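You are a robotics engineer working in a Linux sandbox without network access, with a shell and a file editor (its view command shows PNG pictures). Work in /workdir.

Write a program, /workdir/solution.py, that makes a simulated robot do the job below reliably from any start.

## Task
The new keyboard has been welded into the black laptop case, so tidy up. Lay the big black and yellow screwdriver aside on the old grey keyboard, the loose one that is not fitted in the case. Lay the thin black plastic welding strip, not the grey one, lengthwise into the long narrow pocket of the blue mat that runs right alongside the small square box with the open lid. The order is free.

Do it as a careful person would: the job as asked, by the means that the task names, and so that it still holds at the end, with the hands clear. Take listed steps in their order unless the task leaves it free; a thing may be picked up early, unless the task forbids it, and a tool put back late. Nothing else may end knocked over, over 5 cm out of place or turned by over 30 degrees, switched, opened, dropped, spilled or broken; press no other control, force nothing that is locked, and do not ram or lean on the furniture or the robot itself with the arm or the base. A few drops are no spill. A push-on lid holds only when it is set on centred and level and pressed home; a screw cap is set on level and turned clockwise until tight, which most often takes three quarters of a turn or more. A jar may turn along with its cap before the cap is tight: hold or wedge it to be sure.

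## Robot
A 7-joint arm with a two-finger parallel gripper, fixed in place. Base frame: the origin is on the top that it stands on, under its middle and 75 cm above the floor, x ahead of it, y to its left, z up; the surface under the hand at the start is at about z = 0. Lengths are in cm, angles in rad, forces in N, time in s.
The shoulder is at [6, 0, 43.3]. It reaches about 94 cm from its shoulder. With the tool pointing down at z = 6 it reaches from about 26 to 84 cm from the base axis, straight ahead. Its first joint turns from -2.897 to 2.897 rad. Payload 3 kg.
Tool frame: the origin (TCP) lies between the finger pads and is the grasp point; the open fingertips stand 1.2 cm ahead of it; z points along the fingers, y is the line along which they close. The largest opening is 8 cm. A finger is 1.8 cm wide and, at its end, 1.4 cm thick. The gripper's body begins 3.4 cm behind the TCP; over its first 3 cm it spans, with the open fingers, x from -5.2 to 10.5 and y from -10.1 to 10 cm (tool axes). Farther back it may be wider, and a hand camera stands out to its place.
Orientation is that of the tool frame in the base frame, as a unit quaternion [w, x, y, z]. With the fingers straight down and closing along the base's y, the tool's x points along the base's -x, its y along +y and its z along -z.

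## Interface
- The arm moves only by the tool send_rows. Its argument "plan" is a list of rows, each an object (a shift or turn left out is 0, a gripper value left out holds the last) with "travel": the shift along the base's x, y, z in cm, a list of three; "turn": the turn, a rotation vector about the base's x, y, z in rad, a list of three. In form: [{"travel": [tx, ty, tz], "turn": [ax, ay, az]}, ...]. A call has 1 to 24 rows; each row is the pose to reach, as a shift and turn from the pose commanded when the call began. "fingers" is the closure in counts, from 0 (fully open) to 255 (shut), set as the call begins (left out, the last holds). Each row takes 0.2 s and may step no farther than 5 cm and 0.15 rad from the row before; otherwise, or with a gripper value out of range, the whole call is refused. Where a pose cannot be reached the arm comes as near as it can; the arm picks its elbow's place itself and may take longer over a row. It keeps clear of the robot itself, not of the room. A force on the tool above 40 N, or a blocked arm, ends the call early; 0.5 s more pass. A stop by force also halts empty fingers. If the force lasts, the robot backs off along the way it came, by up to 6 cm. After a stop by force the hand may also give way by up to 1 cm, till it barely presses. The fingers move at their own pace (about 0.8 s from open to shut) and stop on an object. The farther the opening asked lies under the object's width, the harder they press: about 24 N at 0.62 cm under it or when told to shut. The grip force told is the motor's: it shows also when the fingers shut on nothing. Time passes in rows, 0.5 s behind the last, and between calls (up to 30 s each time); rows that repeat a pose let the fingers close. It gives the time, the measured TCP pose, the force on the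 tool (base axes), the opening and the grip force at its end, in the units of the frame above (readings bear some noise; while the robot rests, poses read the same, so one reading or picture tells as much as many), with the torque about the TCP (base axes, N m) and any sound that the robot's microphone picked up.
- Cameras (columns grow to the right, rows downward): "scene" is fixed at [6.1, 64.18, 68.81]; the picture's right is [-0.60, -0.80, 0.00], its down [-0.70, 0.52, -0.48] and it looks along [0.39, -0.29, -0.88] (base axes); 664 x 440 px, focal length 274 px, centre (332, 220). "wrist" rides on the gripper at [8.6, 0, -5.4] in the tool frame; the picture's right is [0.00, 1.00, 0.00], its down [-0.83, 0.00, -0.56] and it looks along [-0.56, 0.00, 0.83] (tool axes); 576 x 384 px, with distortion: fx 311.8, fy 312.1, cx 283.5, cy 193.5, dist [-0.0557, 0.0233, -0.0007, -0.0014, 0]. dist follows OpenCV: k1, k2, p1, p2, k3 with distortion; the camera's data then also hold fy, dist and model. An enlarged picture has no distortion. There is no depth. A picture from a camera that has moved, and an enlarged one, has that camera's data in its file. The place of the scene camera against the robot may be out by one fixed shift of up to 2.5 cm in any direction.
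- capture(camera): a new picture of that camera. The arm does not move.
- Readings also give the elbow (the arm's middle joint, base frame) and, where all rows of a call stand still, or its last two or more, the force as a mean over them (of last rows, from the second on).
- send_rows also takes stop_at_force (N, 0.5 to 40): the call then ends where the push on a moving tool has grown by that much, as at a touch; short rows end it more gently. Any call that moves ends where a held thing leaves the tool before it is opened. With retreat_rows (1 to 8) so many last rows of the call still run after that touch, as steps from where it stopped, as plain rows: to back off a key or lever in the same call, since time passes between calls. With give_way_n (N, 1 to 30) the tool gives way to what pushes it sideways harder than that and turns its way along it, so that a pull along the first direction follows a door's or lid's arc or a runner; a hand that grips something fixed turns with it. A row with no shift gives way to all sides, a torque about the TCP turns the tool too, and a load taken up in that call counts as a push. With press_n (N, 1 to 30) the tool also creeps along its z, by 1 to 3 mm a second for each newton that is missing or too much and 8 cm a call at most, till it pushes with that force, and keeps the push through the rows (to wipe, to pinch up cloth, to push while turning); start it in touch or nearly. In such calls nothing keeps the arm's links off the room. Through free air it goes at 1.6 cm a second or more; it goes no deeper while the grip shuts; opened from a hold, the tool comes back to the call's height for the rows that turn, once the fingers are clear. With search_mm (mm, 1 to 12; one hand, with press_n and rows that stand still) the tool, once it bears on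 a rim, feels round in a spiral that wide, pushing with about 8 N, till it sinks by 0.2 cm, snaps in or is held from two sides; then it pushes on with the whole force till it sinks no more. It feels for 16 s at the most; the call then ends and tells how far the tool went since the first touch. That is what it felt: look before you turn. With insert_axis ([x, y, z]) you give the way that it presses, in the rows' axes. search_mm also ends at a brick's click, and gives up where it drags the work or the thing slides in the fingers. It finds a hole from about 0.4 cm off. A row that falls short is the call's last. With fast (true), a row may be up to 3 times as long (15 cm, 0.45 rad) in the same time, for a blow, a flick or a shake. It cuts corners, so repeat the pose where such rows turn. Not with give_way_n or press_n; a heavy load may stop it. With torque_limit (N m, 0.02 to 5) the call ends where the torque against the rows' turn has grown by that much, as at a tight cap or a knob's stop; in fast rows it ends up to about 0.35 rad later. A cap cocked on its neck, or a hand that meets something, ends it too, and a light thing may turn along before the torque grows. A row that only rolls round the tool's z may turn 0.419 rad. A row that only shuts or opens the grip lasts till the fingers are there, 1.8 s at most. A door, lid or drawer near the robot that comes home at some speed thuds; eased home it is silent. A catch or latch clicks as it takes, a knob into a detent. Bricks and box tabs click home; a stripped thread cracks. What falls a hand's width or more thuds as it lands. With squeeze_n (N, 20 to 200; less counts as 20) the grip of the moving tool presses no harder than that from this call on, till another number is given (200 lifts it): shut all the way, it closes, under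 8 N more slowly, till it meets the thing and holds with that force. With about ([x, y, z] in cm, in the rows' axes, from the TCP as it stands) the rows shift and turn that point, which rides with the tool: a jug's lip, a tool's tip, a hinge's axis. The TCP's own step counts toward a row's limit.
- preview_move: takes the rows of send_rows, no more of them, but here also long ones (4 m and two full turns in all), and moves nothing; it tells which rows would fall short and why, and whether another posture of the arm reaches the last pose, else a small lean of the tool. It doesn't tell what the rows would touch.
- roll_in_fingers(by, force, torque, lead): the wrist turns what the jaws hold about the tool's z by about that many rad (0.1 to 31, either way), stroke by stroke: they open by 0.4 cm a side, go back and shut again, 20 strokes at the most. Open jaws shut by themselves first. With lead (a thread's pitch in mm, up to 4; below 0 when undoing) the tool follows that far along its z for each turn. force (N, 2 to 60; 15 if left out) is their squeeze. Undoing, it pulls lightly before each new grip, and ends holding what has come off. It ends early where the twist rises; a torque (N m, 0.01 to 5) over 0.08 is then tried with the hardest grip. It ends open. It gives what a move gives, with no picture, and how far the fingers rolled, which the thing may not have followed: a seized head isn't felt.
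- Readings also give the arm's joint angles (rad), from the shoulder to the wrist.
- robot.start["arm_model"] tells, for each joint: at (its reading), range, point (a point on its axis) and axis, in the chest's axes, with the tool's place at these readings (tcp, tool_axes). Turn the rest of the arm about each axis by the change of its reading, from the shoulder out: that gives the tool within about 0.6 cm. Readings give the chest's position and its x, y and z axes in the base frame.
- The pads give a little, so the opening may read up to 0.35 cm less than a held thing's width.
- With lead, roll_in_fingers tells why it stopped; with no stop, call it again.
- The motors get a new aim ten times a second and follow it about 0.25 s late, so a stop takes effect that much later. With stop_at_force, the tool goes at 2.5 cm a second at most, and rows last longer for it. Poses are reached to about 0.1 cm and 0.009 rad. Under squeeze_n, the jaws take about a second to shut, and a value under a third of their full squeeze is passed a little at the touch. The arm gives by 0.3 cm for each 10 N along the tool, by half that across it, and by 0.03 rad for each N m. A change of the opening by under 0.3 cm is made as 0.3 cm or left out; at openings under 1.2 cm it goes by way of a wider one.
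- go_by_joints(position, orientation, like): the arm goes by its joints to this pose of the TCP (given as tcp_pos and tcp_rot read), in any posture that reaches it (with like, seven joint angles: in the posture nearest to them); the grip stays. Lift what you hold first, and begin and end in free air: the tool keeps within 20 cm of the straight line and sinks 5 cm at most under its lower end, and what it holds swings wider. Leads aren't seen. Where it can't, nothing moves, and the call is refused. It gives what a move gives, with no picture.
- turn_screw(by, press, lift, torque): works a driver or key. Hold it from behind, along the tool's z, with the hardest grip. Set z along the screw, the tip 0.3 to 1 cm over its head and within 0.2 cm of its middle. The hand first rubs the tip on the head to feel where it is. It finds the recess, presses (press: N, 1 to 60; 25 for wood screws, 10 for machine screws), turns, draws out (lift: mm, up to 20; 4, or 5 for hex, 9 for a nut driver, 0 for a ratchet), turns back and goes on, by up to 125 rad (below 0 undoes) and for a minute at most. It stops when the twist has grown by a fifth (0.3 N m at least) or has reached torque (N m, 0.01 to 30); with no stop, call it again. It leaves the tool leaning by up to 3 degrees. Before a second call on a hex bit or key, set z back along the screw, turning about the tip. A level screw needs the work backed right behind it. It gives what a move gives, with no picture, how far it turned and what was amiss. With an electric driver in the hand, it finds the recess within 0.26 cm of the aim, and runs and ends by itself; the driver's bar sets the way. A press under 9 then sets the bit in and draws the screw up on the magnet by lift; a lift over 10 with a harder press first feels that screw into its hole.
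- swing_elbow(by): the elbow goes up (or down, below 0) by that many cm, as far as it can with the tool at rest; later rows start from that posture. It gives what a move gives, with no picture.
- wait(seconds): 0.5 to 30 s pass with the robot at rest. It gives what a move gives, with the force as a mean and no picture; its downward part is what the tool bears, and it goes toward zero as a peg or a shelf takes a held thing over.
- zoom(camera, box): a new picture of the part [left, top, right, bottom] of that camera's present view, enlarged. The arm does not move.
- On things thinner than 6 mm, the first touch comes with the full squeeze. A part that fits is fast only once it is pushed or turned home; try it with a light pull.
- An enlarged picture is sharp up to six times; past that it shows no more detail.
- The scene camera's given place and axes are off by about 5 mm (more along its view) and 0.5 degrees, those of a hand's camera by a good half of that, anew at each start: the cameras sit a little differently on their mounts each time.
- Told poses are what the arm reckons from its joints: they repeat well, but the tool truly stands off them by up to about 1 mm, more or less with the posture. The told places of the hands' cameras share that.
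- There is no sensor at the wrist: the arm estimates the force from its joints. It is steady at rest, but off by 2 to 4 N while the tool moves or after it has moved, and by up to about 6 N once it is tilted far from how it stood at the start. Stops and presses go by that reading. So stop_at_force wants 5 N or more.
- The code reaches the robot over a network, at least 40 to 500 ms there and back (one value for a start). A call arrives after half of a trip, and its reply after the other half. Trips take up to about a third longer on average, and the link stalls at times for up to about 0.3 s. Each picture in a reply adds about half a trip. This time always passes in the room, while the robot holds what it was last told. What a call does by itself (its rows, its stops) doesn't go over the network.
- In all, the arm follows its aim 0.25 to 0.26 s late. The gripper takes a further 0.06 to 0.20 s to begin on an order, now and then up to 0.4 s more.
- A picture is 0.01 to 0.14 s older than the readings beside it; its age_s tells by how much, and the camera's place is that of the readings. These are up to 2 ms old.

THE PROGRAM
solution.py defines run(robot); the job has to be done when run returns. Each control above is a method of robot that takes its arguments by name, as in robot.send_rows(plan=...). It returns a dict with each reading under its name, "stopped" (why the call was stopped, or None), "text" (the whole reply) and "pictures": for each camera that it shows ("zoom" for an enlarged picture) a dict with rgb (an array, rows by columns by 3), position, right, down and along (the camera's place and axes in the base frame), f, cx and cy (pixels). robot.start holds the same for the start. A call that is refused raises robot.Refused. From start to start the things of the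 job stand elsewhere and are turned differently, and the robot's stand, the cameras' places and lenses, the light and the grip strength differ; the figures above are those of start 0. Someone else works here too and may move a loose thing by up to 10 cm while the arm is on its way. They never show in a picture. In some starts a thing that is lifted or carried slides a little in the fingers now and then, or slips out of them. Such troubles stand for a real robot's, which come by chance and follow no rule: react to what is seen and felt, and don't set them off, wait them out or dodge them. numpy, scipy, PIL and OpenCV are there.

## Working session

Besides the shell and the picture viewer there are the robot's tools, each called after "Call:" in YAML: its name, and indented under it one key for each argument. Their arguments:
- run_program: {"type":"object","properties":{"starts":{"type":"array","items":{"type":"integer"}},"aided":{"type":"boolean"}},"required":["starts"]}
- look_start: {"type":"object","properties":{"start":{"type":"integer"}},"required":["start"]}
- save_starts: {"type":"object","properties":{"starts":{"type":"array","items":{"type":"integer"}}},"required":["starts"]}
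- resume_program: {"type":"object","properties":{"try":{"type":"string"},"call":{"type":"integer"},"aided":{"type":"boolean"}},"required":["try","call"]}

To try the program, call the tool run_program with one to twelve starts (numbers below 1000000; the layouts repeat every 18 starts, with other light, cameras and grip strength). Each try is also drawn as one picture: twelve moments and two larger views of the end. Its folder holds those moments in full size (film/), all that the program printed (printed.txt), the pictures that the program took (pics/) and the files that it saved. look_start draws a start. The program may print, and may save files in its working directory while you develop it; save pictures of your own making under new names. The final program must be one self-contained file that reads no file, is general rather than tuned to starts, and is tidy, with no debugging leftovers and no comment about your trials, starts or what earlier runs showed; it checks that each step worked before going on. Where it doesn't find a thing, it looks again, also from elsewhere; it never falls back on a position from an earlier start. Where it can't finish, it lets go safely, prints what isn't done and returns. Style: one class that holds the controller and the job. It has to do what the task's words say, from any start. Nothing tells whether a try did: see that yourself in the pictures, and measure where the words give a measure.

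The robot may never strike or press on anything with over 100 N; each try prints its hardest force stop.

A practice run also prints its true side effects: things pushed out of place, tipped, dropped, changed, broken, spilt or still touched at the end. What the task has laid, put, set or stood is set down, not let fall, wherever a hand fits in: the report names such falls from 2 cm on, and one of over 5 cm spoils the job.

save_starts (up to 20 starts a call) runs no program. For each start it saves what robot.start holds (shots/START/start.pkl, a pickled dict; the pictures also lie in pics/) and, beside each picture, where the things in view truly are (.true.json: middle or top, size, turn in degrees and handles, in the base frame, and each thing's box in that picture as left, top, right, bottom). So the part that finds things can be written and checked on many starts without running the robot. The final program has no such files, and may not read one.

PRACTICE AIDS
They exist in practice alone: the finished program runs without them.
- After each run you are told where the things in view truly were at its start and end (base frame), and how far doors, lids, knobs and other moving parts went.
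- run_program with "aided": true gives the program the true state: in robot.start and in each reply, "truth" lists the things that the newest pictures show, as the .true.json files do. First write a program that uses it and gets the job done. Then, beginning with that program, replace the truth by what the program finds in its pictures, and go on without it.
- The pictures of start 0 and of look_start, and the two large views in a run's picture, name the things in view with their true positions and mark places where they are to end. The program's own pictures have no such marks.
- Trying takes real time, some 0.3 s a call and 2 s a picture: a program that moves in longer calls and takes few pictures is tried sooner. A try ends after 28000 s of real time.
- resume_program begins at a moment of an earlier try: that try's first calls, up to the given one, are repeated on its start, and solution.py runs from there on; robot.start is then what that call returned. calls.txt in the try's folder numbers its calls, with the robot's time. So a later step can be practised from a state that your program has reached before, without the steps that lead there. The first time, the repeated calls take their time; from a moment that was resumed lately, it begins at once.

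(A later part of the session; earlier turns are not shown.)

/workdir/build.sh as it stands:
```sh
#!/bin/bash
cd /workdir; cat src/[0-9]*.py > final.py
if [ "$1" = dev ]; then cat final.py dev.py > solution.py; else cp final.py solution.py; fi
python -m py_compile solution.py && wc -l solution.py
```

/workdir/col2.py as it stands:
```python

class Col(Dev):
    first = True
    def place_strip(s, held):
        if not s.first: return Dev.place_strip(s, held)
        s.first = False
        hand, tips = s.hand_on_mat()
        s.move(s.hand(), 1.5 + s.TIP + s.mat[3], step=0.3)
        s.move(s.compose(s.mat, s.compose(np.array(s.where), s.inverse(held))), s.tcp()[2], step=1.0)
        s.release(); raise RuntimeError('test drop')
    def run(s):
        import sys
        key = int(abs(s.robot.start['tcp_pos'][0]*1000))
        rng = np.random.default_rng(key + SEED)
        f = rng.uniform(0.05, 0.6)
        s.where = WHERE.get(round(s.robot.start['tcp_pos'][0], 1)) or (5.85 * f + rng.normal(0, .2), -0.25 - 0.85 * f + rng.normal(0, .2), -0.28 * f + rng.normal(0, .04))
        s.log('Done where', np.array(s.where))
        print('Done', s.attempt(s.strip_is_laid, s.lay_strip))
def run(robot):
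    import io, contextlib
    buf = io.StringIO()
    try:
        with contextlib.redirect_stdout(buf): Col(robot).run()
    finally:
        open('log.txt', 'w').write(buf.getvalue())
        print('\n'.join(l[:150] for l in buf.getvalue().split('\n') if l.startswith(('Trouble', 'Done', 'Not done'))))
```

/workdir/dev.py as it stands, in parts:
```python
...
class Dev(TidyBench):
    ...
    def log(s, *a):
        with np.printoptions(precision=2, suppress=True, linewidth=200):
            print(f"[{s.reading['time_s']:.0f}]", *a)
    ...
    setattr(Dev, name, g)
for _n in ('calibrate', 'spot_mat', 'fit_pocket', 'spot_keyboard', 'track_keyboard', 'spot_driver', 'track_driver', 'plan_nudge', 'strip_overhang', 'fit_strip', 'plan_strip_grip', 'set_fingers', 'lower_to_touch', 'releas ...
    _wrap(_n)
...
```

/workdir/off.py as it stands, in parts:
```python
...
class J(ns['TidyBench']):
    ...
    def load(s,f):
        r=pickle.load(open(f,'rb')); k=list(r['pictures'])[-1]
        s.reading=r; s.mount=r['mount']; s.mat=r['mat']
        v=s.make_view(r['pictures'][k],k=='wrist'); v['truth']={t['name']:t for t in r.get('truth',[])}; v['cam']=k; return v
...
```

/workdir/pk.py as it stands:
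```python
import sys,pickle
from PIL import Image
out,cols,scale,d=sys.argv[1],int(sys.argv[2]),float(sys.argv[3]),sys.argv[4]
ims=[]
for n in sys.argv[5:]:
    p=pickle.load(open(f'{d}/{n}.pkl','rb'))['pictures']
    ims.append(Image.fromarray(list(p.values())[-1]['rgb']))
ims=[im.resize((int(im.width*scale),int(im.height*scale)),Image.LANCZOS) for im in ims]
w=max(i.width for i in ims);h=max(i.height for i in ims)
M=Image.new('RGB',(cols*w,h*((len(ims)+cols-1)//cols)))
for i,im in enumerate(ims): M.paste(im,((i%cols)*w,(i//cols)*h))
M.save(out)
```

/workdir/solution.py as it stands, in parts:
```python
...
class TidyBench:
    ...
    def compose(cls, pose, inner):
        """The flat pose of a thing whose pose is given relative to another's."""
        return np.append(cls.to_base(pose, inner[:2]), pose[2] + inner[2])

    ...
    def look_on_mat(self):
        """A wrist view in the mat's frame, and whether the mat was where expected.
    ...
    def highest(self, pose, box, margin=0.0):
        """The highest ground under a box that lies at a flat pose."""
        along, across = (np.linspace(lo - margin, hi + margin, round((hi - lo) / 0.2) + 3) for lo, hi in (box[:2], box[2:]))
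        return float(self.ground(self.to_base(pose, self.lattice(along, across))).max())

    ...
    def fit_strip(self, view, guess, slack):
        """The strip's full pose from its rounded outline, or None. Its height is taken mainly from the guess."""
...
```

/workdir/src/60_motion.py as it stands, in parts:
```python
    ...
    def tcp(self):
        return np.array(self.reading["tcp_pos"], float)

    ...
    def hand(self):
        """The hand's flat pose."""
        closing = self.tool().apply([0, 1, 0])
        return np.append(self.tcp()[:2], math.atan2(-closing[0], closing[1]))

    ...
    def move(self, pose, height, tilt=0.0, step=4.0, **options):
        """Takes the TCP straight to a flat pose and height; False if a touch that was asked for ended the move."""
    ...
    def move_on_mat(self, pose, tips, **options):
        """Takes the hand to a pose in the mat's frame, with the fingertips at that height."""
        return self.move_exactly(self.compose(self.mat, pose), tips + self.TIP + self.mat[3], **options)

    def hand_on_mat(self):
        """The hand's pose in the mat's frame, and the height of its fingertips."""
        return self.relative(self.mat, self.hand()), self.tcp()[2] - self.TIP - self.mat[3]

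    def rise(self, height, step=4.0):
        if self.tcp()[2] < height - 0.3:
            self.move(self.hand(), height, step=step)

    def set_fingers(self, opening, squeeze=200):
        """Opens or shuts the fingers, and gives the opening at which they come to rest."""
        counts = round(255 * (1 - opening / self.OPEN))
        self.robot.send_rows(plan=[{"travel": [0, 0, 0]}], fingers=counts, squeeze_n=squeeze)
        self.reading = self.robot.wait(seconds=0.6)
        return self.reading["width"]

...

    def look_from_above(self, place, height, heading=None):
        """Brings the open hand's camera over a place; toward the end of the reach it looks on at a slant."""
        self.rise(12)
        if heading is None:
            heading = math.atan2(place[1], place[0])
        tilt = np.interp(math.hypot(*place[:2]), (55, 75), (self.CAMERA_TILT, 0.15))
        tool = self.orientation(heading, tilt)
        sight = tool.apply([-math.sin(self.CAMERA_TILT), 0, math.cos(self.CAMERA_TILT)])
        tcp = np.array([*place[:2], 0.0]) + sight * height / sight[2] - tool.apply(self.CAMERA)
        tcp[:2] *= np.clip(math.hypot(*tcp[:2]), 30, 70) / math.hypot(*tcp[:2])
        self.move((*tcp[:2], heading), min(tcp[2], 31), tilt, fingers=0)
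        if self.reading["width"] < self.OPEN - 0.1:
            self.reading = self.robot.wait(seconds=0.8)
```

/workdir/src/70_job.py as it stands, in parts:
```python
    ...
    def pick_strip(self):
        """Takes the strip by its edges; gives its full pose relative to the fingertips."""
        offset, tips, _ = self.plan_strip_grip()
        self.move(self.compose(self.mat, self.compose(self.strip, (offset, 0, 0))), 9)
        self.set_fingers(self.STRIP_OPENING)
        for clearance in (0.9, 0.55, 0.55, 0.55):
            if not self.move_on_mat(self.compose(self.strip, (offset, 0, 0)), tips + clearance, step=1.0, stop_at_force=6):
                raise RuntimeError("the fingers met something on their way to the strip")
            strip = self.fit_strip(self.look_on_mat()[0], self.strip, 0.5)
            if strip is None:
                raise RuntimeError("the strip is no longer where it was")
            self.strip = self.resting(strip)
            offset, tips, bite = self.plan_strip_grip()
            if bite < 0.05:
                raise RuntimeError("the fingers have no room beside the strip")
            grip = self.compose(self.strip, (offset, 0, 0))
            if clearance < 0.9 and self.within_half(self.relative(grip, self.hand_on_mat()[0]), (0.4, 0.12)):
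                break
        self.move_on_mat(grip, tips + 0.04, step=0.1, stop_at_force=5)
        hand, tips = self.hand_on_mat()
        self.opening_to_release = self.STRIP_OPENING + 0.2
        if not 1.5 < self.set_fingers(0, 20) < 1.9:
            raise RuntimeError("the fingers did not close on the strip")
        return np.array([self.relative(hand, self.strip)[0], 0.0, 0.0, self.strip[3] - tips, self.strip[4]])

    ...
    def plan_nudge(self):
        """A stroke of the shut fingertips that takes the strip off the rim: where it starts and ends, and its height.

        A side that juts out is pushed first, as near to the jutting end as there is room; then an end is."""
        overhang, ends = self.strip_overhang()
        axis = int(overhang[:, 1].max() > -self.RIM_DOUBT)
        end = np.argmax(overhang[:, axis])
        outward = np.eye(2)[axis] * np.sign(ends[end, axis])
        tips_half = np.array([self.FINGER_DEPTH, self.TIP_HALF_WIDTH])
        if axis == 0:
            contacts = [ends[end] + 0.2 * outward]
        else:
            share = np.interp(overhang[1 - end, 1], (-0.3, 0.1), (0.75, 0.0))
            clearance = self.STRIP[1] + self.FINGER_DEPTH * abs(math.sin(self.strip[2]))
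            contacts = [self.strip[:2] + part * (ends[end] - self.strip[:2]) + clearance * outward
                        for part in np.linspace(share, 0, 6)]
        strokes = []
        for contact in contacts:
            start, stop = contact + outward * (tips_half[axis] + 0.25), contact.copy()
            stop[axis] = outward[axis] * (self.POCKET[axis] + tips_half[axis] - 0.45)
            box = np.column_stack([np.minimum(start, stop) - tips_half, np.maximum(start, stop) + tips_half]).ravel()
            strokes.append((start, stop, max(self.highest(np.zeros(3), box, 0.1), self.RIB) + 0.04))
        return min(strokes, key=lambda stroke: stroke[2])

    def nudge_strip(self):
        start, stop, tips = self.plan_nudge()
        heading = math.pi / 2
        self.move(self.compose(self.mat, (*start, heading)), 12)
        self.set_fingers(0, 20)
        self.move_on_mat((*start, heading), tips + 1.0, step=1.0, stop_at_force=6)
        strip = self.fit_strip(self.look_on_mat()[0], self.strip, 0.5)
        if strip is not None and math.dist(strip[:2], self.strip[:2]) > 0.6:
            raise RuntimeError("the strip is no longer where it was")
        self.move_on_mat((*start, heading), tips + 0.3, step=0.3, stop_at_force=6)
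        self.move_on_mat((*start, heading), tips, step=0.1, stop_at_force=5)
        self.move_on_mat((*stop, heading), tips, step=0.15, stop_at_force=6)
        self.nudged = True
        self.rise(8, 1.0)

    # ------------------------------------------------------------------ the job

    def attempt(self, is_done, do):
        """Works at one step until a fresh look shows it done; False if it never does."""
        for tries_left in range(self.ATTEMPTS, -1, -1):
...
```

Call:
run_program:
  starts: [0,1,2,3]
  aided: true

```text
start 0: the program ran to its end; ended at 106 s after 60 calls; force stops 0; side effects: none; picture: runs/013_start0/film.png
truly, at the start (base frame, cm): big flat screwdriver middle [53.7, 9.0, 2.0], turned -115.0 degrees; old laptop keyboard middle [27.9, 47.7, 0.3], turned 6.0 degrees; black plastic strip middle [37.8, 8.2, 0.7], turned 74.0 degrees; long mat pocket top [36.7, 2.3, 0.2], turned 90.0 degrees; keyboard flat lead end middle [48.0, 23.6, 3.3], turned to -0.0 degrees (shut -25.0, open 150.0); keyboard flat lead middle [53.3, 25.4, 2.8], turned to -0.1 degrees (shut -25.0, open 150.0); pliers middle [55.1, 37.3, 0.8], turned 2.0 degrees; tweezers arm middle [33.0, 19.6, 1.1], turned to -0.0 degrees (shut 0.0, open 3.0); steel pry tool middle [39.6, 14.4, 0.4], turned 88.0 degrees; small screwdriver middle [28.9, 24.5, 1.7], turned -96.0 degrees; steel tweezers middle [33.0, 20.1, 0.6], turned 86.0 degrees; new laptop keyboard middle [49.8, 10.7, 0.6], turned 90.0 degrees; laptop top case middle [52.9, 11.0, 0.6], turned 90.0 degrees; silicone repair mat middle [44.3, 11.7, 0.4], turned 90.0 degrees; grey plastic strip middle [31.8, 9.2, 0.6], turned 83.0 degrees; magnifying glass middle [20.0, 22.0, 0.9],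 turned 95.0 degrees
truly, at the end (base frame, cm): big flat screwdriver middle [53.7, 9.0, 2.0], turned -115.0 degrees; old laptop keyboard middle [27.9, 47.7, 0.3], turned 6.0 degrees; black plastic strip middle [37.2, 2.9, 0.3], turned 90.0 degrees; long mat pocket top [36.7, 2.3, 0.2], turned 90.0 degrees; silicone repair mat middle [44.3, 11.7, 0.4], turned 90.0 degrees; grey plastic strip middle [31.8, 9.2, 0.6], turned 83.0 degrees; plastic chip middle [35.5, 13.4, 0.3], turned 98.0 degrees; steel pry tool middle [39.6, 14.4, 0.4], turned 88.0 degrees; second parts box lid middle [32.0, -1.6, 0.9], turned to -0.0 degrees (shut 0.0, open 186.0); new laptop keyboard middle [49.8, 10.7, 0.6], turned 90.0 degrees; first parts box lid middle [32.0, -6.1, 0.9], turned to -0.0 degrees (shut 0.0, open 186.0); tweezers arm middle [33.0, 19.6, 1.1], turned to -0.0 degrees (shut 0.0, open 3.0); steel tweezers middle [33.0, 20.1, 0.6], turned 86.0 degrees; third parts box lid middle [25.0, 2.5, 0.5], turned to 185.8 degrees (shut 0.0, open 186.0); laptop top case middle [53.0, 11.0, 0.6], turned 90.0 degrees; keyboard flat lead end middle [48.0, 23.6, 3.2], turned to -0.2 degrees (shut -25.0, open 150.0)
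truly, parts that move: keyboard flat lead end turns from -25 (shut) to 150 (open) degrees: -0 at the start, -0.2 to -0 on the way, -0.2 at the end; keyboard flat lead turns from -25 (shut) to 150 (open) degrees: -0.1 at the start, -0.4 to -0.1 on the way, -0.4 at the end; tweezers arm turns from 0 (shut) to 3 (open) degrees: -0 at the start, -0 to -0 on the way, -0 at the end; second parts box lid turns from 0 (shut) to 186 (open) degrees: -0 at the start, -0 to -0 on the way, -0 at the end; first parts box lid turns from 0 (shut) to 186 (open) degrees: -0 at the start, -0 to -0 on the way, -0 at the end; third parts box lid turns from 0 (shut) to 186 (open) degrees: 185.6 at the start, 185.6 to 185.8 on the way, 185.8 at the end
Trouble: test drop
Done True

start 1: the program ran to its end; ended at 72 s after 45 calls; force stops 0; side effects: none; picture: runs/013_start1/film.png
truly, at the start (base frame, cm): big flat screwdriver middle [53.7, 4.0, 2.0], turned -115.0 degrees; old laptop keyboard middle [28.7, 40.2, 0.3], turned 170.0 degrees; black plastic strip middle [37.8, 3.2, 0.7], turned 74.0 degrees; long mat pocket top [36.7, -2.7, 0.2], turned 90.0 degrees; keyboard flat lead end middle [48.0, 18.6, 3.3], turned to -0.0 degrees (shut -25.0, open 150.0); new laptop keyboard middle [49.8, 5.7, 0.6], turned 90.0 degrees; laptop top case middle [52.9, 6.0, 0.6], turned 90.0 degrees; silicone repair mat middle [44.3, 6.7, 0.4], turned 90.0 degrees; keyboard flat lead middle [53.3, 20.4, 2.8], turned to -0.1 degrees (shut -25.0, open 150.0); steel pry tool middle [39.6, 9.4, 0.4], turned 88.0 degrees; tweezers arm middle [33.0, 14.6, 1.1], turned to -0.0 degrees (shut 0.0, open 3.0); steel tweezers middle [33.0, 15.1, 0.6], turned 86.0 degrees;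 grey plastic strip middle [31.8, 4.2, 0.6], turned 83.0 degrees; second parts box lid middle [32.0, -6.6, 0.9], turned to -0.0 degrees (shut 0.0, open 186.0); small screwdriver middle [28.9, 19.5, 1.7], turned -96.0 degrees; pliers middle [55.1, 32.3, 0.8], turned 2.0 degrees
truly, at the end (base frame, cm): big flat screwdriver middle [53.7, 4.0, 2.0], turned -115.0 degrees; old laptop keyboard middle [28.7, 40.2, 0.3], turned 170.0 degrees; black plastic strip middle [37.4, -2.5, 0.3], turned 90.0 degrees; long mat pocket top [36.7, -2.7, 0.2], turned 90.0 degrees; silicone repair mat middle [44.3, 6.7, 0.4], turned 90.0 degrees; grey plastic strip middle [31.8, 4.2, 0.6], turned 83.0 degrees; steel pry tool middle [39.6, 9.4, 0.4], turned 88.0 degrees; second parts box lid middle [32.0, -6.6, 0.9], turned to -0.0 degrees (shut 0.0, open 186.0); plastic chip middle [35.5, 8.4, 0.3], turned 98.0 degrees; new laptop keyboard middle [49.8, 5.7, 0.6], turned 90.0 degrees; first parts box lid middle [32.0, -11.1, 0.9], turned to -0.0 degrees (shut 0.0, open 186.0); laptop top case middle [52.9, 6.0, 0.6], turned 90.0 degrees; third parts box lid middle [25.0, -2.5, 0.5], turned to 185.8 degrees (shut 0.0, open 186.0); tweezers arm middle [33.0, 14.6, 1.1], turned to -0.0 degrees (shut 0.0, open 3.0); steel tweezers middle [33.0, 15.1, 0.6], turned 86.0 degrees; keyboard flat lead end middle [48.0, 18.6, 3.3], turned to -0.0 degrees (shut -25.0, open 150.0)
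truly, parts that move: keyboard flat lead end turns from -25 (shut) to 150 (open) degrees: -0 at the start, -0 to -0 on the way, -0 at the end; keyboard flat lead turns from -25 (shut) to 150 (open) degrees: -0.1 at the start, -0.1 to -0.1 on the way, -0.1 at the end; tweezers arm turns from 0 (shut) to 3 (open) degrees: -0 at the start, -0 to -0 on the way, -0 at the end; second parts box lid turns from 0 (shut) to 186 (open) degrees: -0 at the start, -0 to -0 on the way, -0 at the end; first parts box lid turns from 0 (shut) to 186 (open) degrees: -0 at the start, -0 to -0 on the way, -0 at the end; third parts box lid turns from 0 (shut) to 186 (open) degrees: 185.6 at the start, 185.6 to 185.8 on the way, 185.8 at the end
Trouble: test drop
Done True

start 2: the program ran to its end; ended at 69 s after 42 calls; force stops 0; side effects: none; picture: runs/013_start2/film.png
truly, at the start (base frame, cm): big flat screwdriver middle [53.7, 9.0, 2.0], turned -115.0 degrees; old laptop keyboard middle [43.5, 49.1, 0.3], turned -178.0 degrees; black plastic strip middle [37.8, 8.2, 0.7], turned 74.0 degrees; long mat pocket top [36.7, 2.3, 0.2], turned 90.0 degrees; small screwdriver middle [28.9, 24.5, 1.7], turned -96.0 degrees; magnifying glass middle [20.0, 22.0, 0.9], turned 95.0 degrees; tweezers arm middle [33.0, 19.6, 1.1], turned to -0.0 degrees (shut 0.0, open 3.0); steel tweezers middle [33.0, 20.1, 0.6], turned 86.0 degrees; keyboard flat lead end middle [48.0, 23.6, 3.3], turned to -0.0 degrees (shut -25.0, open 150.0); steel pry tool middle [39.6, 14.4, 0.4], turned 88.0 degrees; sponge middle [30.0, 61.0, 1.6]; grey plastic strip middle [31.8, 9.2, 0.6], turned 83.0 degrees; keyboard flat lead middle [53.3, 25.4, 2.8], turned to -0.1 degrees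 (shut -25.0, open 150.0); pliers middle [55.1, 37.3, 0.8], turned 2.0 degrees; silicone repair mat middle [44.3, 11.7, 0.4], turned 90.0 degrees; insulating tape middle [20.0, 63.0, 1.0], turned 90.0 degrees
truly, at the end (base frame, cm): big flat screwdriver middle [53.7, 9.0, 2.0], turned -115.0 degrees; old laptop keyboard middle [43.5, 49.1, 0.3], turned -178.0 degrees; black plastic strip middle [37.1, 2.5, 0.3], turned 89.0 degrees; long mat pocket top [36.7, 2.3, 0.2], turned 90.0 degrees; silicone repair mat middle [44.3, 11.7, 0.4], turned 90.0 degrees; steel pry tool middle [39.6, 14.4, 0.4], turned 88.0 degrees; grey plastic strip middle [31.8, 9.2, 0.6], turned 83.0 degrees; second parts box lid middle [32.0, -1.6, 0.9], turned to -0.0 degrees (shut 0.0, open 186.0); plastic chip middle [35.5, 13.4, 0.3], turned 98.0 degrees; new laptop keyboard middle [49.8, 10.7, 0.6], turned 90.0 degrees; first parts box lid middle [32.0, -6.1, 0.9], turned to -0.0 degrees (shut 0.0, open 186.0); laptop top case middle [52.9, 11.0, 0.6], turned 90.0 degrees; third parts box lid middle [25.0, 2.5, 0.5], turned to 185.8 degrees (shut 0.0, open 186.0); tweezers arm middle [33.0, 19.6, 1.1], turned to -0.0 degrees (shut 0.0, open 3.0); steel tweezers middle [33.0, 20.1, 0.6], turned 86.0 degrees; keyboard flat lead end middle [48.0, 23.6, 3.3], turned to -0.1 degrees (shut -25.0, open 150.0)
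truly, parts that move: tweezers arm turns from 0 (shut) to 3 (open) degrees: -0 at the start, -0 to -0 on the way, -0 at the end; keyboard flat lead end turns from -25 (shut) to 150 (open) degrees: -0 at the start, -0.1 to -0 on the way, -0.1 at the end; keyboard flat lead turns from -25 (shut) to 150 (open) degrees: -0.1 at the start, -0.4 to -0.1 on the way, -0.4 at the end; second parts box lid turns from 0 (shut) to 186 (open) degrees: -0 at the start, -0 to -0 on the way, -0 at the end; first parts box lid turns from 0 (shut) to 186 (open) degrees: -0 at the start, -0 to -0 on the way, -0 at the end; third parts box lid turns from 0 (shut) to 186 (open) degrees: 185.6 at the start, 185.6 to 185.8 on the way, 185.8 at the end
Trouble: test drop
Done True

start 3: the program ran to its end; ended at 349 s after 176 calls; force stops 0; side effects: none; picture: runs/013_start3/film.png
truly, at the start (base frame, cm): big flat screwdriver middle [53.7, 4.0, 2.0], turned -115.0 degrees; old laptop keyboard middle [21.5, 39.7, 0.3], turned -176.0 degrees; black plastic strip middle [37.8, 3.2, 0.7], turned 74.0 degrees; long mat pocket top [36.7, -2.7, 0.2], turned 90.0 degrees; laptop top case middle [52.9, 6.0, 0.6], turned 90.0 degrees; new laptop keyboard middle [49.8, 5.7, 0.6], turned 90.0 degrees; keyboard flat lead end middle [48.0, 18.6, 3.3], turned to -0.0 degrees (shut -25.0, open 150.0); keyboard flat lead middle [53.3, 20.4, 2.8], turned to -0.1 degrees (shut -25.0, open 150.0); silicone repair mat middle [44.3, 6.7, 0.4], turned 90.0 degrees; steel pry tool middle [39.6, 9.4, 0.4], turned 88.0 degrees; grey plastic strip middle [31.8, 4.2, 0.6], turned 83.0 degrees; tweezers arm middle [33.0, 14.6, 1.1], turned to -0.0 degrees (shut 0.0, open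 3.0); green soldering iron middle [53.9, -20.0, 1.4], turned 108.0 degrees; pliers middle [55.1, 32.3, 0.8], turned 2.0 degrees; second parts box lid middle [32.0, -6.6, 0.9], turned to -0.0 degrees (shut 0.0, open 186.0); first parts box lid middle [32.0, -11.1, 0.9], turned to -0.0 degrees (shut 0.0, open 186.0)
truly, at the end (base frame, cm): big flat screwdriver middle [53.7, 3.9, 2.0], turned -115.0 degrees; old laptop keyboard middle [21.5, 39.7, 0.3], turned -176.0 degrees; black plastic strip middle [37.3, -1.8, 0.5], turned 90.0 degrees; long mat pocket top [36.7, -2.8, 0.2], turned 90.0 degrees; silicone repair mat middle [44.2, 6.6, 0.4], turned 90.0 degrees; grey plastic strip middle [31.8, 4.0, 0.6], turned 83.0 degrees; steel pry tool middle [39.6, 9.3, 0.4], turned 88.0 degrees; second parts box lid middle [31.9, -6.7, 0.9], turned to -0.0 degrees (shut 0.0, open 186.0); plastic chip middle [35.5, 8.2, 0.3], turned 98.0 degrees; new laptop keyboard middle [49.8, 5.6, 0.6], turned 90.0 degrees; first parts box lid middle [32.0, -11.2, 0.9], turned to -0.0 degrees (shut 0.0, open 186.0); laptop top case middle [52.9, 5.9, 0.6], turned 90.0 degrees; third parts box lid middle [24.9, -2.6, 0.5], turned to 185.8 degrees (shut 0.0, open 186.0); tweezers arm middle [32.9, 14.4, 1.1], turned to -0.0 degrees (shut 0.0, open 3.0); steel tweezers middle [33.0, 15.0, 0.6], turned 86.0 degrees; keyboard flat lead end middle [47.9, 18.5, 3.2], turned to -0.3 degrees (shut -25.0, open 150.0)
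truly, parts that move: keyboard flat lead end turns from -25 (shut) to 150 (open) degrees: -0 at the start, -0.3 to -0 on the way, -0.3 at the end; keyboard flat lead turns from -25 (shut) to 150 (open) degrees: -0.1 at the start, -0.4 to -0.1 on the way, -0.4 at the end; tweezers arm turns from 0 (shut) to 3 (open) degrees: -0 at the start, -0 to -0 on the way, -0 at the end; second parts box lid turns from 0 (shut) to 186 (open) degrees: -0 at the start, -0 to -0 on the way, -0 at the end; first parts box lid turns from 0 (shut) to 186 (open) degrees: -0 at the start, -0 to -0 on the way, -0 at the end; third parts box lid turns from 0 (shut) to 186 (open) degrees: 185.6 at the start, 185.6 to 185.8 on the way, 185.8 at the end
Trouble: test drop
Done False
```

```bash
cd /workdir; cat > lg.sh <<'E'
#!/bin/bash
# compact log view: lg.sh run [from-pattern] [lines]
sed -n "/${2:-.}/,\$p" runs/$1/log.txt | sed -E "s/\('big flat ', [^)]*\) ?//; s/\('old lapto', [^)]*\)//; s/np.float64\(([-0-9.]{1,5})[0-9e-]*\)/\1/g; s/array//g; s/ +/ /g; s/'black pla', //" | tr '\n' '~' | sed -E 's/~ \[([-0-9. ]+)\]\]/ [\1]]/g' | tr '~' '\n' | grep -v "fit_pocket" | cut -c1-170 | head -${3:-60}
E
chmod +x lg.sh; ./lg.sh 013_start0 "test drop" 50; echo; ./lg.sh 013_start3 "test drop" 50
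```

```text
Trouble: test drop
[40] look 7 wrist [41.59 7.18 13.74] 7.99 ([37.2, 3.5, 0.5], 89.0, 2) 
 share 0.99[40] fit_strip [ 1.16 -0.51 -0.01 0.48 0.05]
[40] strip_overhang (([[-1.77, -0.29],
 [ 0.55, -0.19]]), ([[-3.65, -0.46],
 [ 5.97, -0.56]]))
[40] strip_is_laid False
[40] strip_overhang (([[-1.77, -0.29],
 [ 0.55, -0.19]]), ([[-3.65, -0.46],
 [ 5.97, -0.56]]))
[40] plan_nudge (([ 7.87, -0.56]), ([ 6.42, -0.56]), 0.64)
[53] set_fingers 0.0
[57] on_mat [ 7.87 -0.56 1.57 1.64] miss [-0.02 0.02 -0. -0.03] [0.5, 0.3, 0.2]
[57] look 8 wrist [37.47 10.13 2.71] 0.0 ([37.2, 3.5, 0.5], 89.0, 2) 
 share 0.95[57] fit_strip [ 1.2 -0.44 -0.02 0.5 0.05]
[61] on_mat [ 7.87 -0.56 1.57 0.94] miss [-0.02 0.04 -0. 0.02] [-0.6, 0.4, 0.7]
[64] on_mat [ 7.87 -0.56 1.57 0.64] miss [ 0.03 -0. 0. 0.02] [-1.8, 0.0, 0.7]
[66] touch [37.54 9.48 1.79] [-0.5, -0.3, 2.1]
[66] on_mat [ 6.42 -0.56 1.57 0.64] miss [ 0.69 -0.01 -0. -0.01] [-0.5, -0.3, 2.1]
[68] nudge_strip None
[75] NOTE ['out of reach, approached as far as the arm can: row 1 (row 1: joint 5, 6 at its end (1 is at the shoulder); short by 0.2 cm and 0.087 rad)']
[75] look 9 wrist [39.55 6.7 12.93] 7.99 ([37.2, 3.2, 0.5], 90.0, 2) 
 share 1.00[75] fit_strip [ 0.88 -0.54 -0.01 0.45 0.04]
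[75] strip_overhang (([[-1.49, -0.24],
 [ 0.27, -0.18]]), ([[-3.93, -0.51],
 [ 5.69, -0.57]]))
[75] strip_is_laid False
[75] strip_overhang (([[-1.49, -0.24],
 [ 0.27, -0.18]]), ([[-3.93, -0.51],
 [ 5.69, -0.57]]))
[75] plan_nudge (([ 7.59, -0.57]), ([ 6.42, -0.57]), 0.64)
[84] set_fingers 0.0
[91] on_mat [ 7.59 -0.57 1.57 1.64] miss [-0.01 -0.06 -0. 0. ] [-0.7, 0.1, 0.5]
[91] look 10 wrist [37.59 9.91 2.74] 0.0 ([37.2, 3.2, 0.5], 90.0, 2) 
 share 0.87[91] fit_strip [ 0.88 -0.46 -0.03 0.49 0.05]
[93] on_mat [ 7.59 -0.57 1.57 0.94] miss [ 0.04 -0. 0. 0.03] [-0.5, -0.2, -0.3]
[94] on_mat [ 7.59 -0.57 1.57 0.64] miss [-0.01 0.01 0. 0. ] [-0.4, 0.1, 2.2]
[97] on_mat [ 6.42 -0.57 1.57 0.64] miss [-0.03 -0.01 -0. -0.01] [-1.1, -0.4, 0.8]
[99] nudge_strip None
[106] NOTE ['out of reach, approached as far as the arm can: row 1 (row 1: joint 5, 6 at its end (1 is at the shoulder); short by 0.2 cm and 0.087 rad)']
[106] look 11 wrist [39.56 6.34 12.91] 7.99 ([37.2, 2.9, 0.3], 90.0, 0) 
 share 1.00[106] fit_strip [ 0.57 -0.55 0. 0.27 -0.01]
[106] strip_overhang (([[-1.18, -0.2 ],
 [-0.04, -0.21]]), ([[-4.24, -0.55],
 [ 5.38, -0.54]]))
[106] strip_is_laid True
Done True

Trouble: test drop
[39] look 7 wrist [41.38 2.26 13.64] 7.95 ([37.3, 0.2, 0.6], 83.0, 4) 
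 share 0.97[39] fit_strip [ 2.88 -0.61 -0.12 0.56 0.06]
[39] strip_overhang (([[-3.53, -0.74],
 [ 2.23, 0.46]]), ([[-1.89, -0.01],
 [ 7.65, -1.21]]))
[39] strip_is_laid False
[39] strip_overhang (([[-3.53, -0.74],
 [ 2.23, 0.46]]), ([[-1.89, -0.01],
 [ 7.65, -1.21]]))
[39] plan_nudge (([ 6.46, -3.09]), ([ 6.46, -1.9 ]), 0.64)
[52] set_fingers 0.0
[58] on_mat [ 6.46 -3.09 1.57 1.64] miss [ 0.08 -0.02 -0. 0.04] [0.8, 0.2, -2.6]
[58] look 8 wrist [39.81 3.86 2.86] 0.0 ([37.3, 0.2, 0.6], 83.0, 4) 
 share 0.94[58] fit_strip [ 2.85 -0.54 -0.15 0.58 0.06]
[60] on_mat [ 6.46 -3.09 1.57 0.94] miss [ 0.02 -0.01 -0. 0.01] [0.3, 0.7, -1.9]
[62] touch [39.65 3.4 1.82] [-0.8, 0.1, -2.5]
[62] on_mat [ 6.46 -3.09 1.57 0.64] miss [-0.06 -0. 0. 0.13] [-0.8, 0.1, -2.5]
[64] touch [39.15 3.43 1.83] [-1.0, -0.2, -2.2]
[64] on_mat [ 6.46 -1.9 1.57 0.64] miss [-0.03 -0.69 0. 0.14] [-1.0, -0.2, -2.2]
[66] nudge_strip None
[75] look 9 wrist [40.98 0.43 13.72] 7.97 ([37.3, 0.1, 0.6], 89.0, 3) 
 share 1.00[75] fit_strip [ 2.84 -0.6 -0.01 0.53 0.05]
[75] strip_overhang (([[-3.45, -0.21],
 [ 2.23, -0.09]]), ([[-1.97, -0.54],
 [ 7.65, -0.66]]))
[75] strip_is_laid False
[75] strip_overhang (([[-3.45, -0.21],
 [ 2.23, -0.09]]), ([[-1.97, -0.54],
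 [ 7.65, -0.66]]))
[75] plan_nudge (([ 9.55, -0.66]), ([ 6.42, -0.66]), 0.64)
[88] set_fingers 0.0
[95] on_mat [ 9.55 -0.66 1.57 1.64] miss [0.01 0.07 0. 0.03] [-2.2, 1.2, 1.3]
[95] look 10 wrist [37.28 6.88 2.84] 0.0 ([37.3, 0.1, 0.6], 89.0, 3) 
 share 0.99[95] fit_strip [ 2.84 -0.56 -0.02 0.55 0.05]
[97] on_mat [ 9.55 -0.66 1.57 0.94] miss [-0.02 0.03 0. -0.03] [-0.9, 0.9, 0.7]
[98] on_mat [ 9.55 -0.66 1.57 0.64] miss [ 0. 0. -0. -0.] [-0.6, 1.0, -0.4]
[102] touch [37.27 4.5 1.7 ] [-1.3, -0.8, -2.6]
[102] on_mat [ 6.42 -0.66 1.57 0.64] miss [ 1.05 -0.02 -0. 0.02] [-1.3, -0.8, -2.6]
[105] nudge_strip None
[113] look 11 wrist [40.99 0.42 13.7 ] 7.98 ([37.3, -1.7, 0.5], 89.0, 2) 
 share 1.00[113] fit_strip [ 1.03 -0.62 -0.01 0.48 0.05]
[113] strip_overhang (([[-1.64, -0.16],
 [ 0.42, -0.11]]), ([[-3.78, -0.59],
 [ 5.84, -0.64]]))
[113] strip_is_laid False
[113] strip_overhang (([[-1.64, -0.16],
 [ 0.42, -0.11]]), ([[-3.78, -0.59],
 [ 5.84, -0.64]]))
[113] plan_nudge (([ 7.74, -0.64]), ([ 6.42, -0.64]), 0.64)
```

```bash
cd /workdir; ./lg.sh 013_start3 "look 11" 400 | grep -E "look|touch|plan_nudge|1.57 0.6|NOTE" | head -50; python - <<'E'
import pickle,glob
for f in sorted(glob.glob('/workdir/runs/013_start0/v*.pkl')):
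    d=pickle.load(open(f,'rb')); print(f[-8:],d['tcp_pos'],d.get('joint angles') or d.get('joint_angles') or [k for k in d])
import numpy as np
print([ (np.round(j['range'],2).tolist()) for j in pickle.load(open('/workdir/shots/0/start.pkl','rb'))['arm_model']['joints']])
E
```

```text
[113] look 11 wrist [40.99 0.42 13.7 ] 7.98 ([37.3, -1.7, 0.5], 89.0, 2) 
[113] plan_nudge (([ 7.74, -0.64]), ([ 6.42, -0.64]), 0.64)
[133] look 12 wrist [37.33 4.95 2.84] 0.0 ([37.3, -1.7, 0.5], 89.0, 2) 
[140] on_mat [ 7.74 -0.64 1.57 0.64] miss [ 0.01 -0.02 -0. 0.04] [1.4, -1.2, -1.1]
[141] touch [37.22 4.47 1.75] [1.1, -0.3, -1.2]
[141] on_mat [ 6.42 -0.64 1.57 0.64] miss [ 1.05 0.04 -0. 0.02] [1.1, -0.3, -1.2]
[152] look 13 wrist [41.05 -0.46 13.64] 7.96 ([37.3, -1.7, 0.5], 89.0, 2) 
[152] plan_nudge (([ 7.72, -0.64]), ([ 6.42, -0.64]), 0.64)
[172] look 14 wrist [37.34 4.99 2.78] 0.0 ([37.3, -1.7, 0.5], 89.0, 2) 
[179] on_mat [ 7.72 -0.64 1.57 0.64] miss [-0.01 -0.02 -0.01 -0.04] [-1.3, -0.9, -0.8]
[180] touch [37.24 4.45 1.68] [-0.2, 0.9, -0.9]
[180] on_mat [ 6.42 -0.64 1.57 0.64] miss [ 1.06 -0.01 -0. -0.02] [-0.2, 0.9, -0.9]
[191] look 15 wrist [40.98 -0.51 13.67] 7.97 ([37.3, -1.8, 0.5], 89.0, 2) 
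[191] plan_nudge (([ 7.74, -0.64]), ([ 6.42, -0.64]), 0.64)
[212] look 16 wrist [37.27 5.01 2.77] 0.0 ([37.3, -1.8, 0.5], 89.0, 2) 
[219] on_mat [ 7.74 -0.64 1.57 0.64] miss [-0.08 0.1 -0. -0.04] [-2.0, 1.4, -0.5]
[220] touch [37.2 4.4 1.74] [-1.2, 1.4, 0.1]
[220] on_mat [ 6.42 -0.64 1.57 0.64] miss [ 0.99 0.03 -0.01 0.03] [-1.2, 1.4, 0.1]
[231] look 17 wrist [41. -0.54 13.72] 8.0 ([37.3, -1.8, 0.5], 89.0, 2) 
[231] plan_nudge (([ 7.74, -0.64]), ([ 6.42, -0.64]), 0.64)
[252] look 18 wrist [37.36 4.9 2.84] 0.0 ([37.3, -1.8, 0.5], 89.0, 2) 
[259] on_mat [ 7.74 -0.64 1.57 0.64] miss [-0.08 0.03 0. 0.06] [-0.5, 1.1, 0.2]
[260] touch [37.23 4.41 1.74] [-0.6, 2.3, 0.2]
[260] on_mat [ 6.42 -0.64 1.57 0.64] miss [1.04 0.02 0. 0.02] [-0.6, 2.3, 0.2]
[271] look 19 wrist [41.04 -0.56 13.7 ] 8.0 ([37.3, -1.8, 0.5], 89.0, 2) 
[271] plan_nudge (([ 7.71, -0.64]), ([ 6.42, -0.64]), 0.64)
[292] look 20 wrist [37.35 4.84 2.82] 0.0 ([37.3, -1.8, 0.5], 89.0, 2) 
[297] on_mat [ 7.71 -0.64 1.57 0.64] miss [-0.01 0.03 0. -0.03] [-0.6, 1.7, -1.4]
[299] touch [37.28 4.43 1.72] [-0.5, 3.0, -1.6]
[299] on_mat [ 6.42 -0.64 1.57 0.64] miss [ 1.05 -0.01 0. 0.01] [-0.5, 3.0, -1.6]
[309] look 21 wrist [41.13 -0.5 13.72] 7.99 ([37.3, -1.8, 0.5], 89.0, 2) 
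[309] plan_nudge (([ 7.73, -0.64]), ([ 6.42, -0.64]), 0.64)
[329] look 22 wrist [37.32 4.9 2.77] 0.0 ([37.3, -1.8, 0.5], 89.0, 2) 
[335] on_mat [ 7.73 -0.64 1.57 0.64] miss [-0.01 0.12 -0. -0.08] [-0.9, -0.2, -0.6]
[337] touch [37.24 4.4 1.67] [-0.7, 1.4, -1.6]
[337] on_mat [ 6.42 -0.64 1.57 0.64] miss [ 1.03 0.02 -0. -0.06] [-0.7, 1.4, -1.6]
[348] look 23 wrist [41.13 -0.51 13.71] 8.0 ([37.3, -1.8, 0.5], 90.0, 2) 
v001.pkl [48.02, 28.89, 27.73] [0.597, 0.122, 0.003, 2.358, 0.0, 0.66, 0.604]
v002.pkl [43.96, 8.74, 28.71] [0.356, 0.103, -0.138, 2.309, 0.03, 1.323, 0.003]
v003.pkl [43.96, 8.74, 28.71] [0.356, 0.103, -0.138, 2.309, 0.03, 1.323, 0.003]
v004.pkl [41.13, 6.32, 13.75] [0.297, 0.396, -0.138, 2.416, 0.166, 0.941, 0.01]
v005.pkl [38.27, 9.16, 2.62] [0.358, 0.696, -0.169, 2.688, -0.452, -0.258, -0.623]
v006.pkl [38.24, 9.03, 2.24] [0.38, 0.71, -0.182, 2.683, -0.436, -0.265, -0.616]
v007.pkl [41.59, 7.18, 13.74] [0.225, 0.396, -0.056, 2.405, 0.138, 0.93, 0.049]
v008.pkl [37.47, 10.13, 2.71] [0.099, 0.712, -0.031, 2.426, -1.929, -0.014, -1.129]
v009.pkl [39.55, 6.7, 12.93] [0.935, 0.749, -0.651, 2.168, -2.843, -0.569, 1.97]
v010.pkl [37.59, 9.91, 2.74] [0.279, 0.757, -0.112, 2.276, -2.527, -0.131, -0.407]
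v011.pkl [39.56, 6.34, 12.91] [0.934, 0.754, -0.658, 2.169, -2.84, -0.569, 1.965]Traceback (most recent call last):
  File "<stdin>", line 5, in <module>
KeyError: 'joints'
```

```bash
cd /workdir; for s in 0 1 2 3; do echo start $s; grep -E "look|fit_pocket" runs/013_start$s/log.txt | awk '/look/{match($0,/\[[-0-9. ]+\] [0-9.]+ \(/); z=substr($0,RSTART,RLENGTH)} /fit_pocket/{sub(/.*fit_pocket/,""); print z, $0}' | head -11 | tr -s ' '; done; ./lg.sh 013_start1 "test drop" 400 | grep -E "look|touch|plan_nudge|1.57 0.6|NOTE"; ./lg.sh 013_start2 "test drop" 400 | grep -E "look|touch|plan_nudge|1.57 0.6|NOTE"; python pk.py m.png 2 1.3 runs/013_start3 v008 v010; python - <<'E'
import pickle,glob
print(pickle.load(open('/workdir/shots/0/start.pkl','rb'))['arm_model'])
for r in sorted(glob.glob('/workdir/runs/01[01]*')):
    print(r[-8:], max(abs(pickle.load(open(f,'rb'))['joint angles'][4]) for f in glob.glob(r+'/v*.pkl')))
E
```

```text
start 0
[43.96 8.74 28.71] 7.99 ( [37.01 2.31 1.57 -0.02]
[41.13 6.32 13.75] 7.99 ( [36.91 2.27 1.57 -0.11]
[38.27 9.16 2.62] 2.28 ( [36.93 2.26 1.57 -0.13]
[38.24 9.03 2.24] 2.28 ( [36.91 2.24 1.57 -0.1 ]
[41.59 7.18 13.74] 7.99 ( [36.9 2.28 1.57 -0.1 ]
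[37.47 10.13 2.71] 0.0 ( [36.94 2.38 1.57 -0.04]
[39.55 6.7 12.93] 7.99 ( [36.93 2.34 1.57 -0.1 ]
[37.59 9.91 2.74] 0.0 ( [36.96 2.4 1.57 -0.03]
[39.56 6.34 12.91] 7.99 ( [36.94 2.33 1.57 -0.08]
start 1
[45.08 1.14 28.79] 8.01 ( [36.55 -2.64 1.57 0.11]
[40.66 1.29 13.59] 8.01 ( [36.63 -2.62 1.57 -0.01]
[38.03 4.2 2.67] 2.3 ( [36.63 -2.49 1.57 0.1 ]
[38.08 4.29 2.45] 2.3 ( [36.61 -2.47 1.57 0.09]
[41.23 2.51 13.69] 7.95 ( [36.63 -2.64 1.57 0.01]
[39.48 -2.4 2.87] 0.0 ( [36.44 -2.48 1.57 0.02]
[41.06 -0.36 13.67] 7.98 ( [36.62 -2.63 1.57 0.02]
start 2
[43. 8.78 28.69] 8.0 ( [36.74 2.33 1.57 0.01]
[40.82 6.34 13.68] 8.0 ( [36.73 2.33 1.57 -0.06]
[38.09 9.06 2.6 ] 2.25 ( [36.87 2.33 1.57 -0.08]
[38.25 9.16 2.26] 2.25 ( [36.88 2.35 1.57 -0.06]
[41.55 7.26 13.7 ] 7.99 ( [36.71 2.35 1.57 -0.07]
[39.77 6.16 2.8 ] 0.06 ( [36.78 2.4 1.56 -0.08]
[41.28 4.5 13.67] 8.0 ( [36.75 2.32 1.57 -0.08]
start 3
[45.05 4.42 28.73] 8.0 ( [36.73 -2.8 1.57 0.03]
[40.8 1.15 13.64] 8.0 ( [36.76 -2.7 1.57 -0.04]
[38.14 4.17 2.6 ] 2.28 ( [36.65 -2.71 1.57 -0.07]
[37.97 4.08 2.34] 2.28 ( [36.64 -2.71 1.57 -0.07]
[41.38 2.26 13.64] 7.95 ( [36.71 -2.68 1.57 -0.02]
[39.81 3.86 2.86] 0.0 ( [36.57 -3. 1.57 -0.15]
[40.98 0.43 13.72] 7.97 ( [36.7 -2.68 1.57 -0.03]
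[37.28 6.88 2.84] 0.0 ( [36.59 -2.97 1.57 -0.16]
[40.99 0.42 13.7 ] 7.98 ( [36.71 -2.78 1.57 -0.02]
[37.33 4.95 2.84] 0.0 ( [36.64 -3. 1.57 -0.11]
[41.05 -0.46 13.64] 7.96 ( [36.71 -2.77 1.57 -0.04]
[36] look 7 wrist [41.23 2.51 13.69] 7.95 ([37.7, -2.5, 0.6], 90.0, 15) 
[36] plan_nudge (([ 0.26, -2.86]), ([ 0.26, -1.9 ]), 0.64)
[55] look 8 wrist [39.48 -2.4 2.87] 0.0 ([37.7, -2.5, 0.6], 90.0, 15) 
[59] touch [39.3 -2.16 2. ] [0.2, 0.8, 2.0]
[59] on_mat [ 0.26 -2.86 1.57 0.64] miss [ 0.06 -0. -0. 0.14] [0.2, 0.8, 2.0]
[62] on_mat [ 0.26 -1.9 1.57 0.64] miss [-0.03 0.01 -0. 0.02] [0.2, -0.7, 1.6]
[72] look 9 wrist [41.06 -0.36 13.67] 7.98 ([37.4, -2.5, 0.3], 90.0, 0) 
[34] look 7 wrist [41.55 7.26 13.7 ] 7.99 ([37.5, 2.5, 0.6], 84.0, 10) 
[34] plan_nudge (([ 3.81, -3.08]), ([ 3.81, -1.9 ]), 0.64)
[52] look 8 wrist [39.77 6.16 2.8 ] 0.06 ([37.5, 2.5, 0.6], 84.0, 10) 
[56] on_mat [ 3.81 -3.08 1.57 0.64] miss [ 0.02 0.02 -0. 0.02] [0.9, -2.5, 1.2]
[58] touch [38.89 6.18 1.81] [1.2, -1.5, 1.0]
[58] on_mat [ 3.81 -1.9 1.57 0.64] miss [-0.02 -0.18 -0. 0.05] [1.2, -1.5, 1.0]
[69] look 9 wrist [41.28 4.5 13.67] 8.0 ([37.1, 2.5, 0.3], 89.0, 0) 
{'at': [0.59743, 0.12252, 0.00436, 2.35742, -0.0007, 0.66043, 0.60423], 'range': [[-2.86234, 2.86234], [-1.72788, 1.72788], [-2.86234, 2.86234], [0.10472, 3.03687], [-2.86234, 2.86234], [-0.57596, 3.12414], [-3.64774, 2.07694]], 'point': [[6.0, 0.0, 0.0], [6.0, 0.0, 0.0], [9.19, 2.17, 31.37], [15.94, 6.81, 30.36], [40.75, 23.86, 5.13], [40.75, 23.86, 5.13], [48.01, 28.85, -5.56]], 'axis': [[0.0, 0.0, 1.0], [-0.5625, 0.8268, 0.0], [0.101, 0.0687, 0.9925], [-0.566, 0.8244, 0.0005], [0.5063, 0.3481, -0.789], [-0.5665, 0.8241, 0.0001], [0.0009, 0.0007, -1.0]], 'slides': [False, False, False, False, False, False, False], 'tcp': [48.02, 28.86, -15.56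], 'tool_axes': [[-1.0, 0.0021, -0.0009], [0.002, 1.0, 0.0007], [0.0009, 0.0007, -1.0]]}
0_start2 0.513
1_start1 0.531
_start10 0.347
1_start4 0.396
1_start5 0.703
1_start6 0.503
1_start7 0.546
```

View /workdir/m.png

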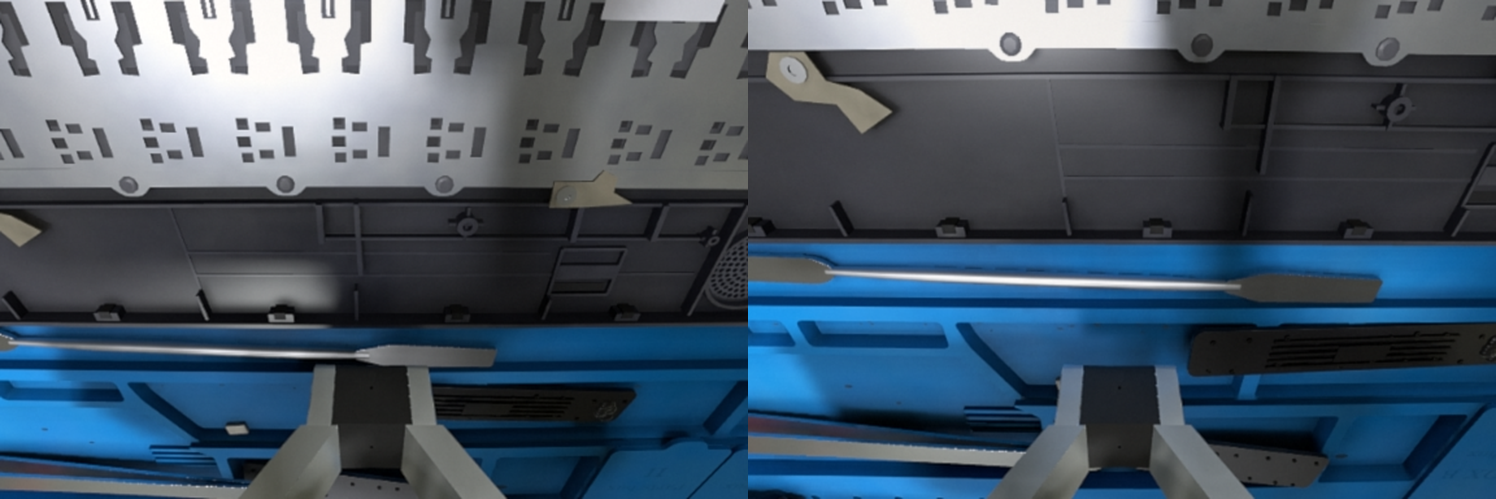

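```bash
cd /workdir; python - <<'E'
s=open('src/70_job.py').read()
a=s.index("    def nudge_strip(");b=s.index("    # ------------------------------------------------------------------ the job")
s=s[:a]+'''    def nudge_strip(self):
        """Sweeps the strip off the rim; fingertips that catch on a rib go on a little higher."""
        start, stop, tips = self.plan_nudge()
        self.move(self.compose(self.mat, start), 14)
        self.set_fingers(0, 20)
        self.move_on_mat(start, tips + 1.0, step=1.0, stop_at_force=6)
        strip = self.fit_strip(self.look_on_mat()[0], self.strip, 0.5)
        if strip is not None and math.dist(strip[:2], self.strip[:2]) > 0.6:
            raise RuntimeError("the strip is no longer where it was")
        self.move_on_mat(start, tips + 0.3, step=0.3, stop_at_force=6)
        for lift in np.arange(0, 0.25, 0.06):
            self.move_on_mat(start, tips + lift, step=0.1, stop_at_force=5)
            if self.move_on_mat(stop, tips + lift, step=0.15, stop_at_force=6):
                self.nudged = True
                break
            start = self.hand_on_mat()[0]
        self.rise(8, 1.0)

'''+s[b:]
s=s.replace("contact + outward * (tips_half[axis] + 0.25)","contact + outward * (tips_half[axis] + 0.35)")
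s=s.replace("""            strokes.append((start, stop, max(self.highest(np.zeros(3), box, 0.1), self.RIB) + 0.04))
""","""            tips = max(self.highest(np.zeros(3), box, 0.1), self.RIB) + 0.04
            strokes.append((np.append(start, math.pi / 2), np.append(stop, math.pi / 2), tips))
""")
s=s.replace("""        self.move_on_mat(grip, tips + 0.04, step=0.1, stop_at_force=5)
""","""        if not self.move_on_mat(grip, tips + 0.01, step=0.1, stop_at_force=5):
            self.move_on_mat(grip, min(self.hand_on_mat()[1], tips + 0.1) + 0.03, step=0.1)
""")
open('src/70_job.py','w').write(s)
s=open('src/60_motion.py').read()
s=s.replace("""        self.move((*tcp[:2], heading), min(tcp[2], 31), tilt, fingers=0)
""","""        self.move((*tcp[:2], heading), min(tcp[2], 31), tilt, fingers=0)
        if abs(self.reading["joint angles"][4]) > math.pi / 2:
            self.unflip_wrist()
            self.move((*tcp[:2], heading), min(tcp[2], 31), tilt)
""")
s=s.replace("""    def look_from_above(""","""    def unflip_wrist(self):
        \"\"\"Close to the base the wrist is almost straight and can flip over; this turns it back, high over the bench.\"\"\"
        reach = math.atan2(*self.tcp()[1::-1])
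        self.move((48 * math.cos(reach), 48 * math.sin(reach), self.hand()[2]), 28)
        self.reading = self.robot.go_by_joints(position=self.tcp().tolist(), like=[reach, 0.1, 0, 2.35, 0, 0.65, 0],
                                               orientation=np.roll(self.orientation(reach, 0).as_quat(), 1).tolist())

    def look_from_above(""")
open('src/60_motion.py','w').write(s)
s=open('dev.py').read()
s=s.replace("'plan_nudge', 'strip_overhang', ","'plan_nudge', 'unflip_wrist', ")
open('dev.py','w').write(s)
E
./build.sh dev; cat col2.py >> solution.py; cat >> solution.py <<'E'
SEED=0
WHERE={48.0:(1.3,-0.3,0),55.7:(3.0,-0.7,-0.14),33.2:(-1.5,-0.4,0.0),48.5:(0.5,0.9,0.05)}
E
```

```text
1023 solution.py
```

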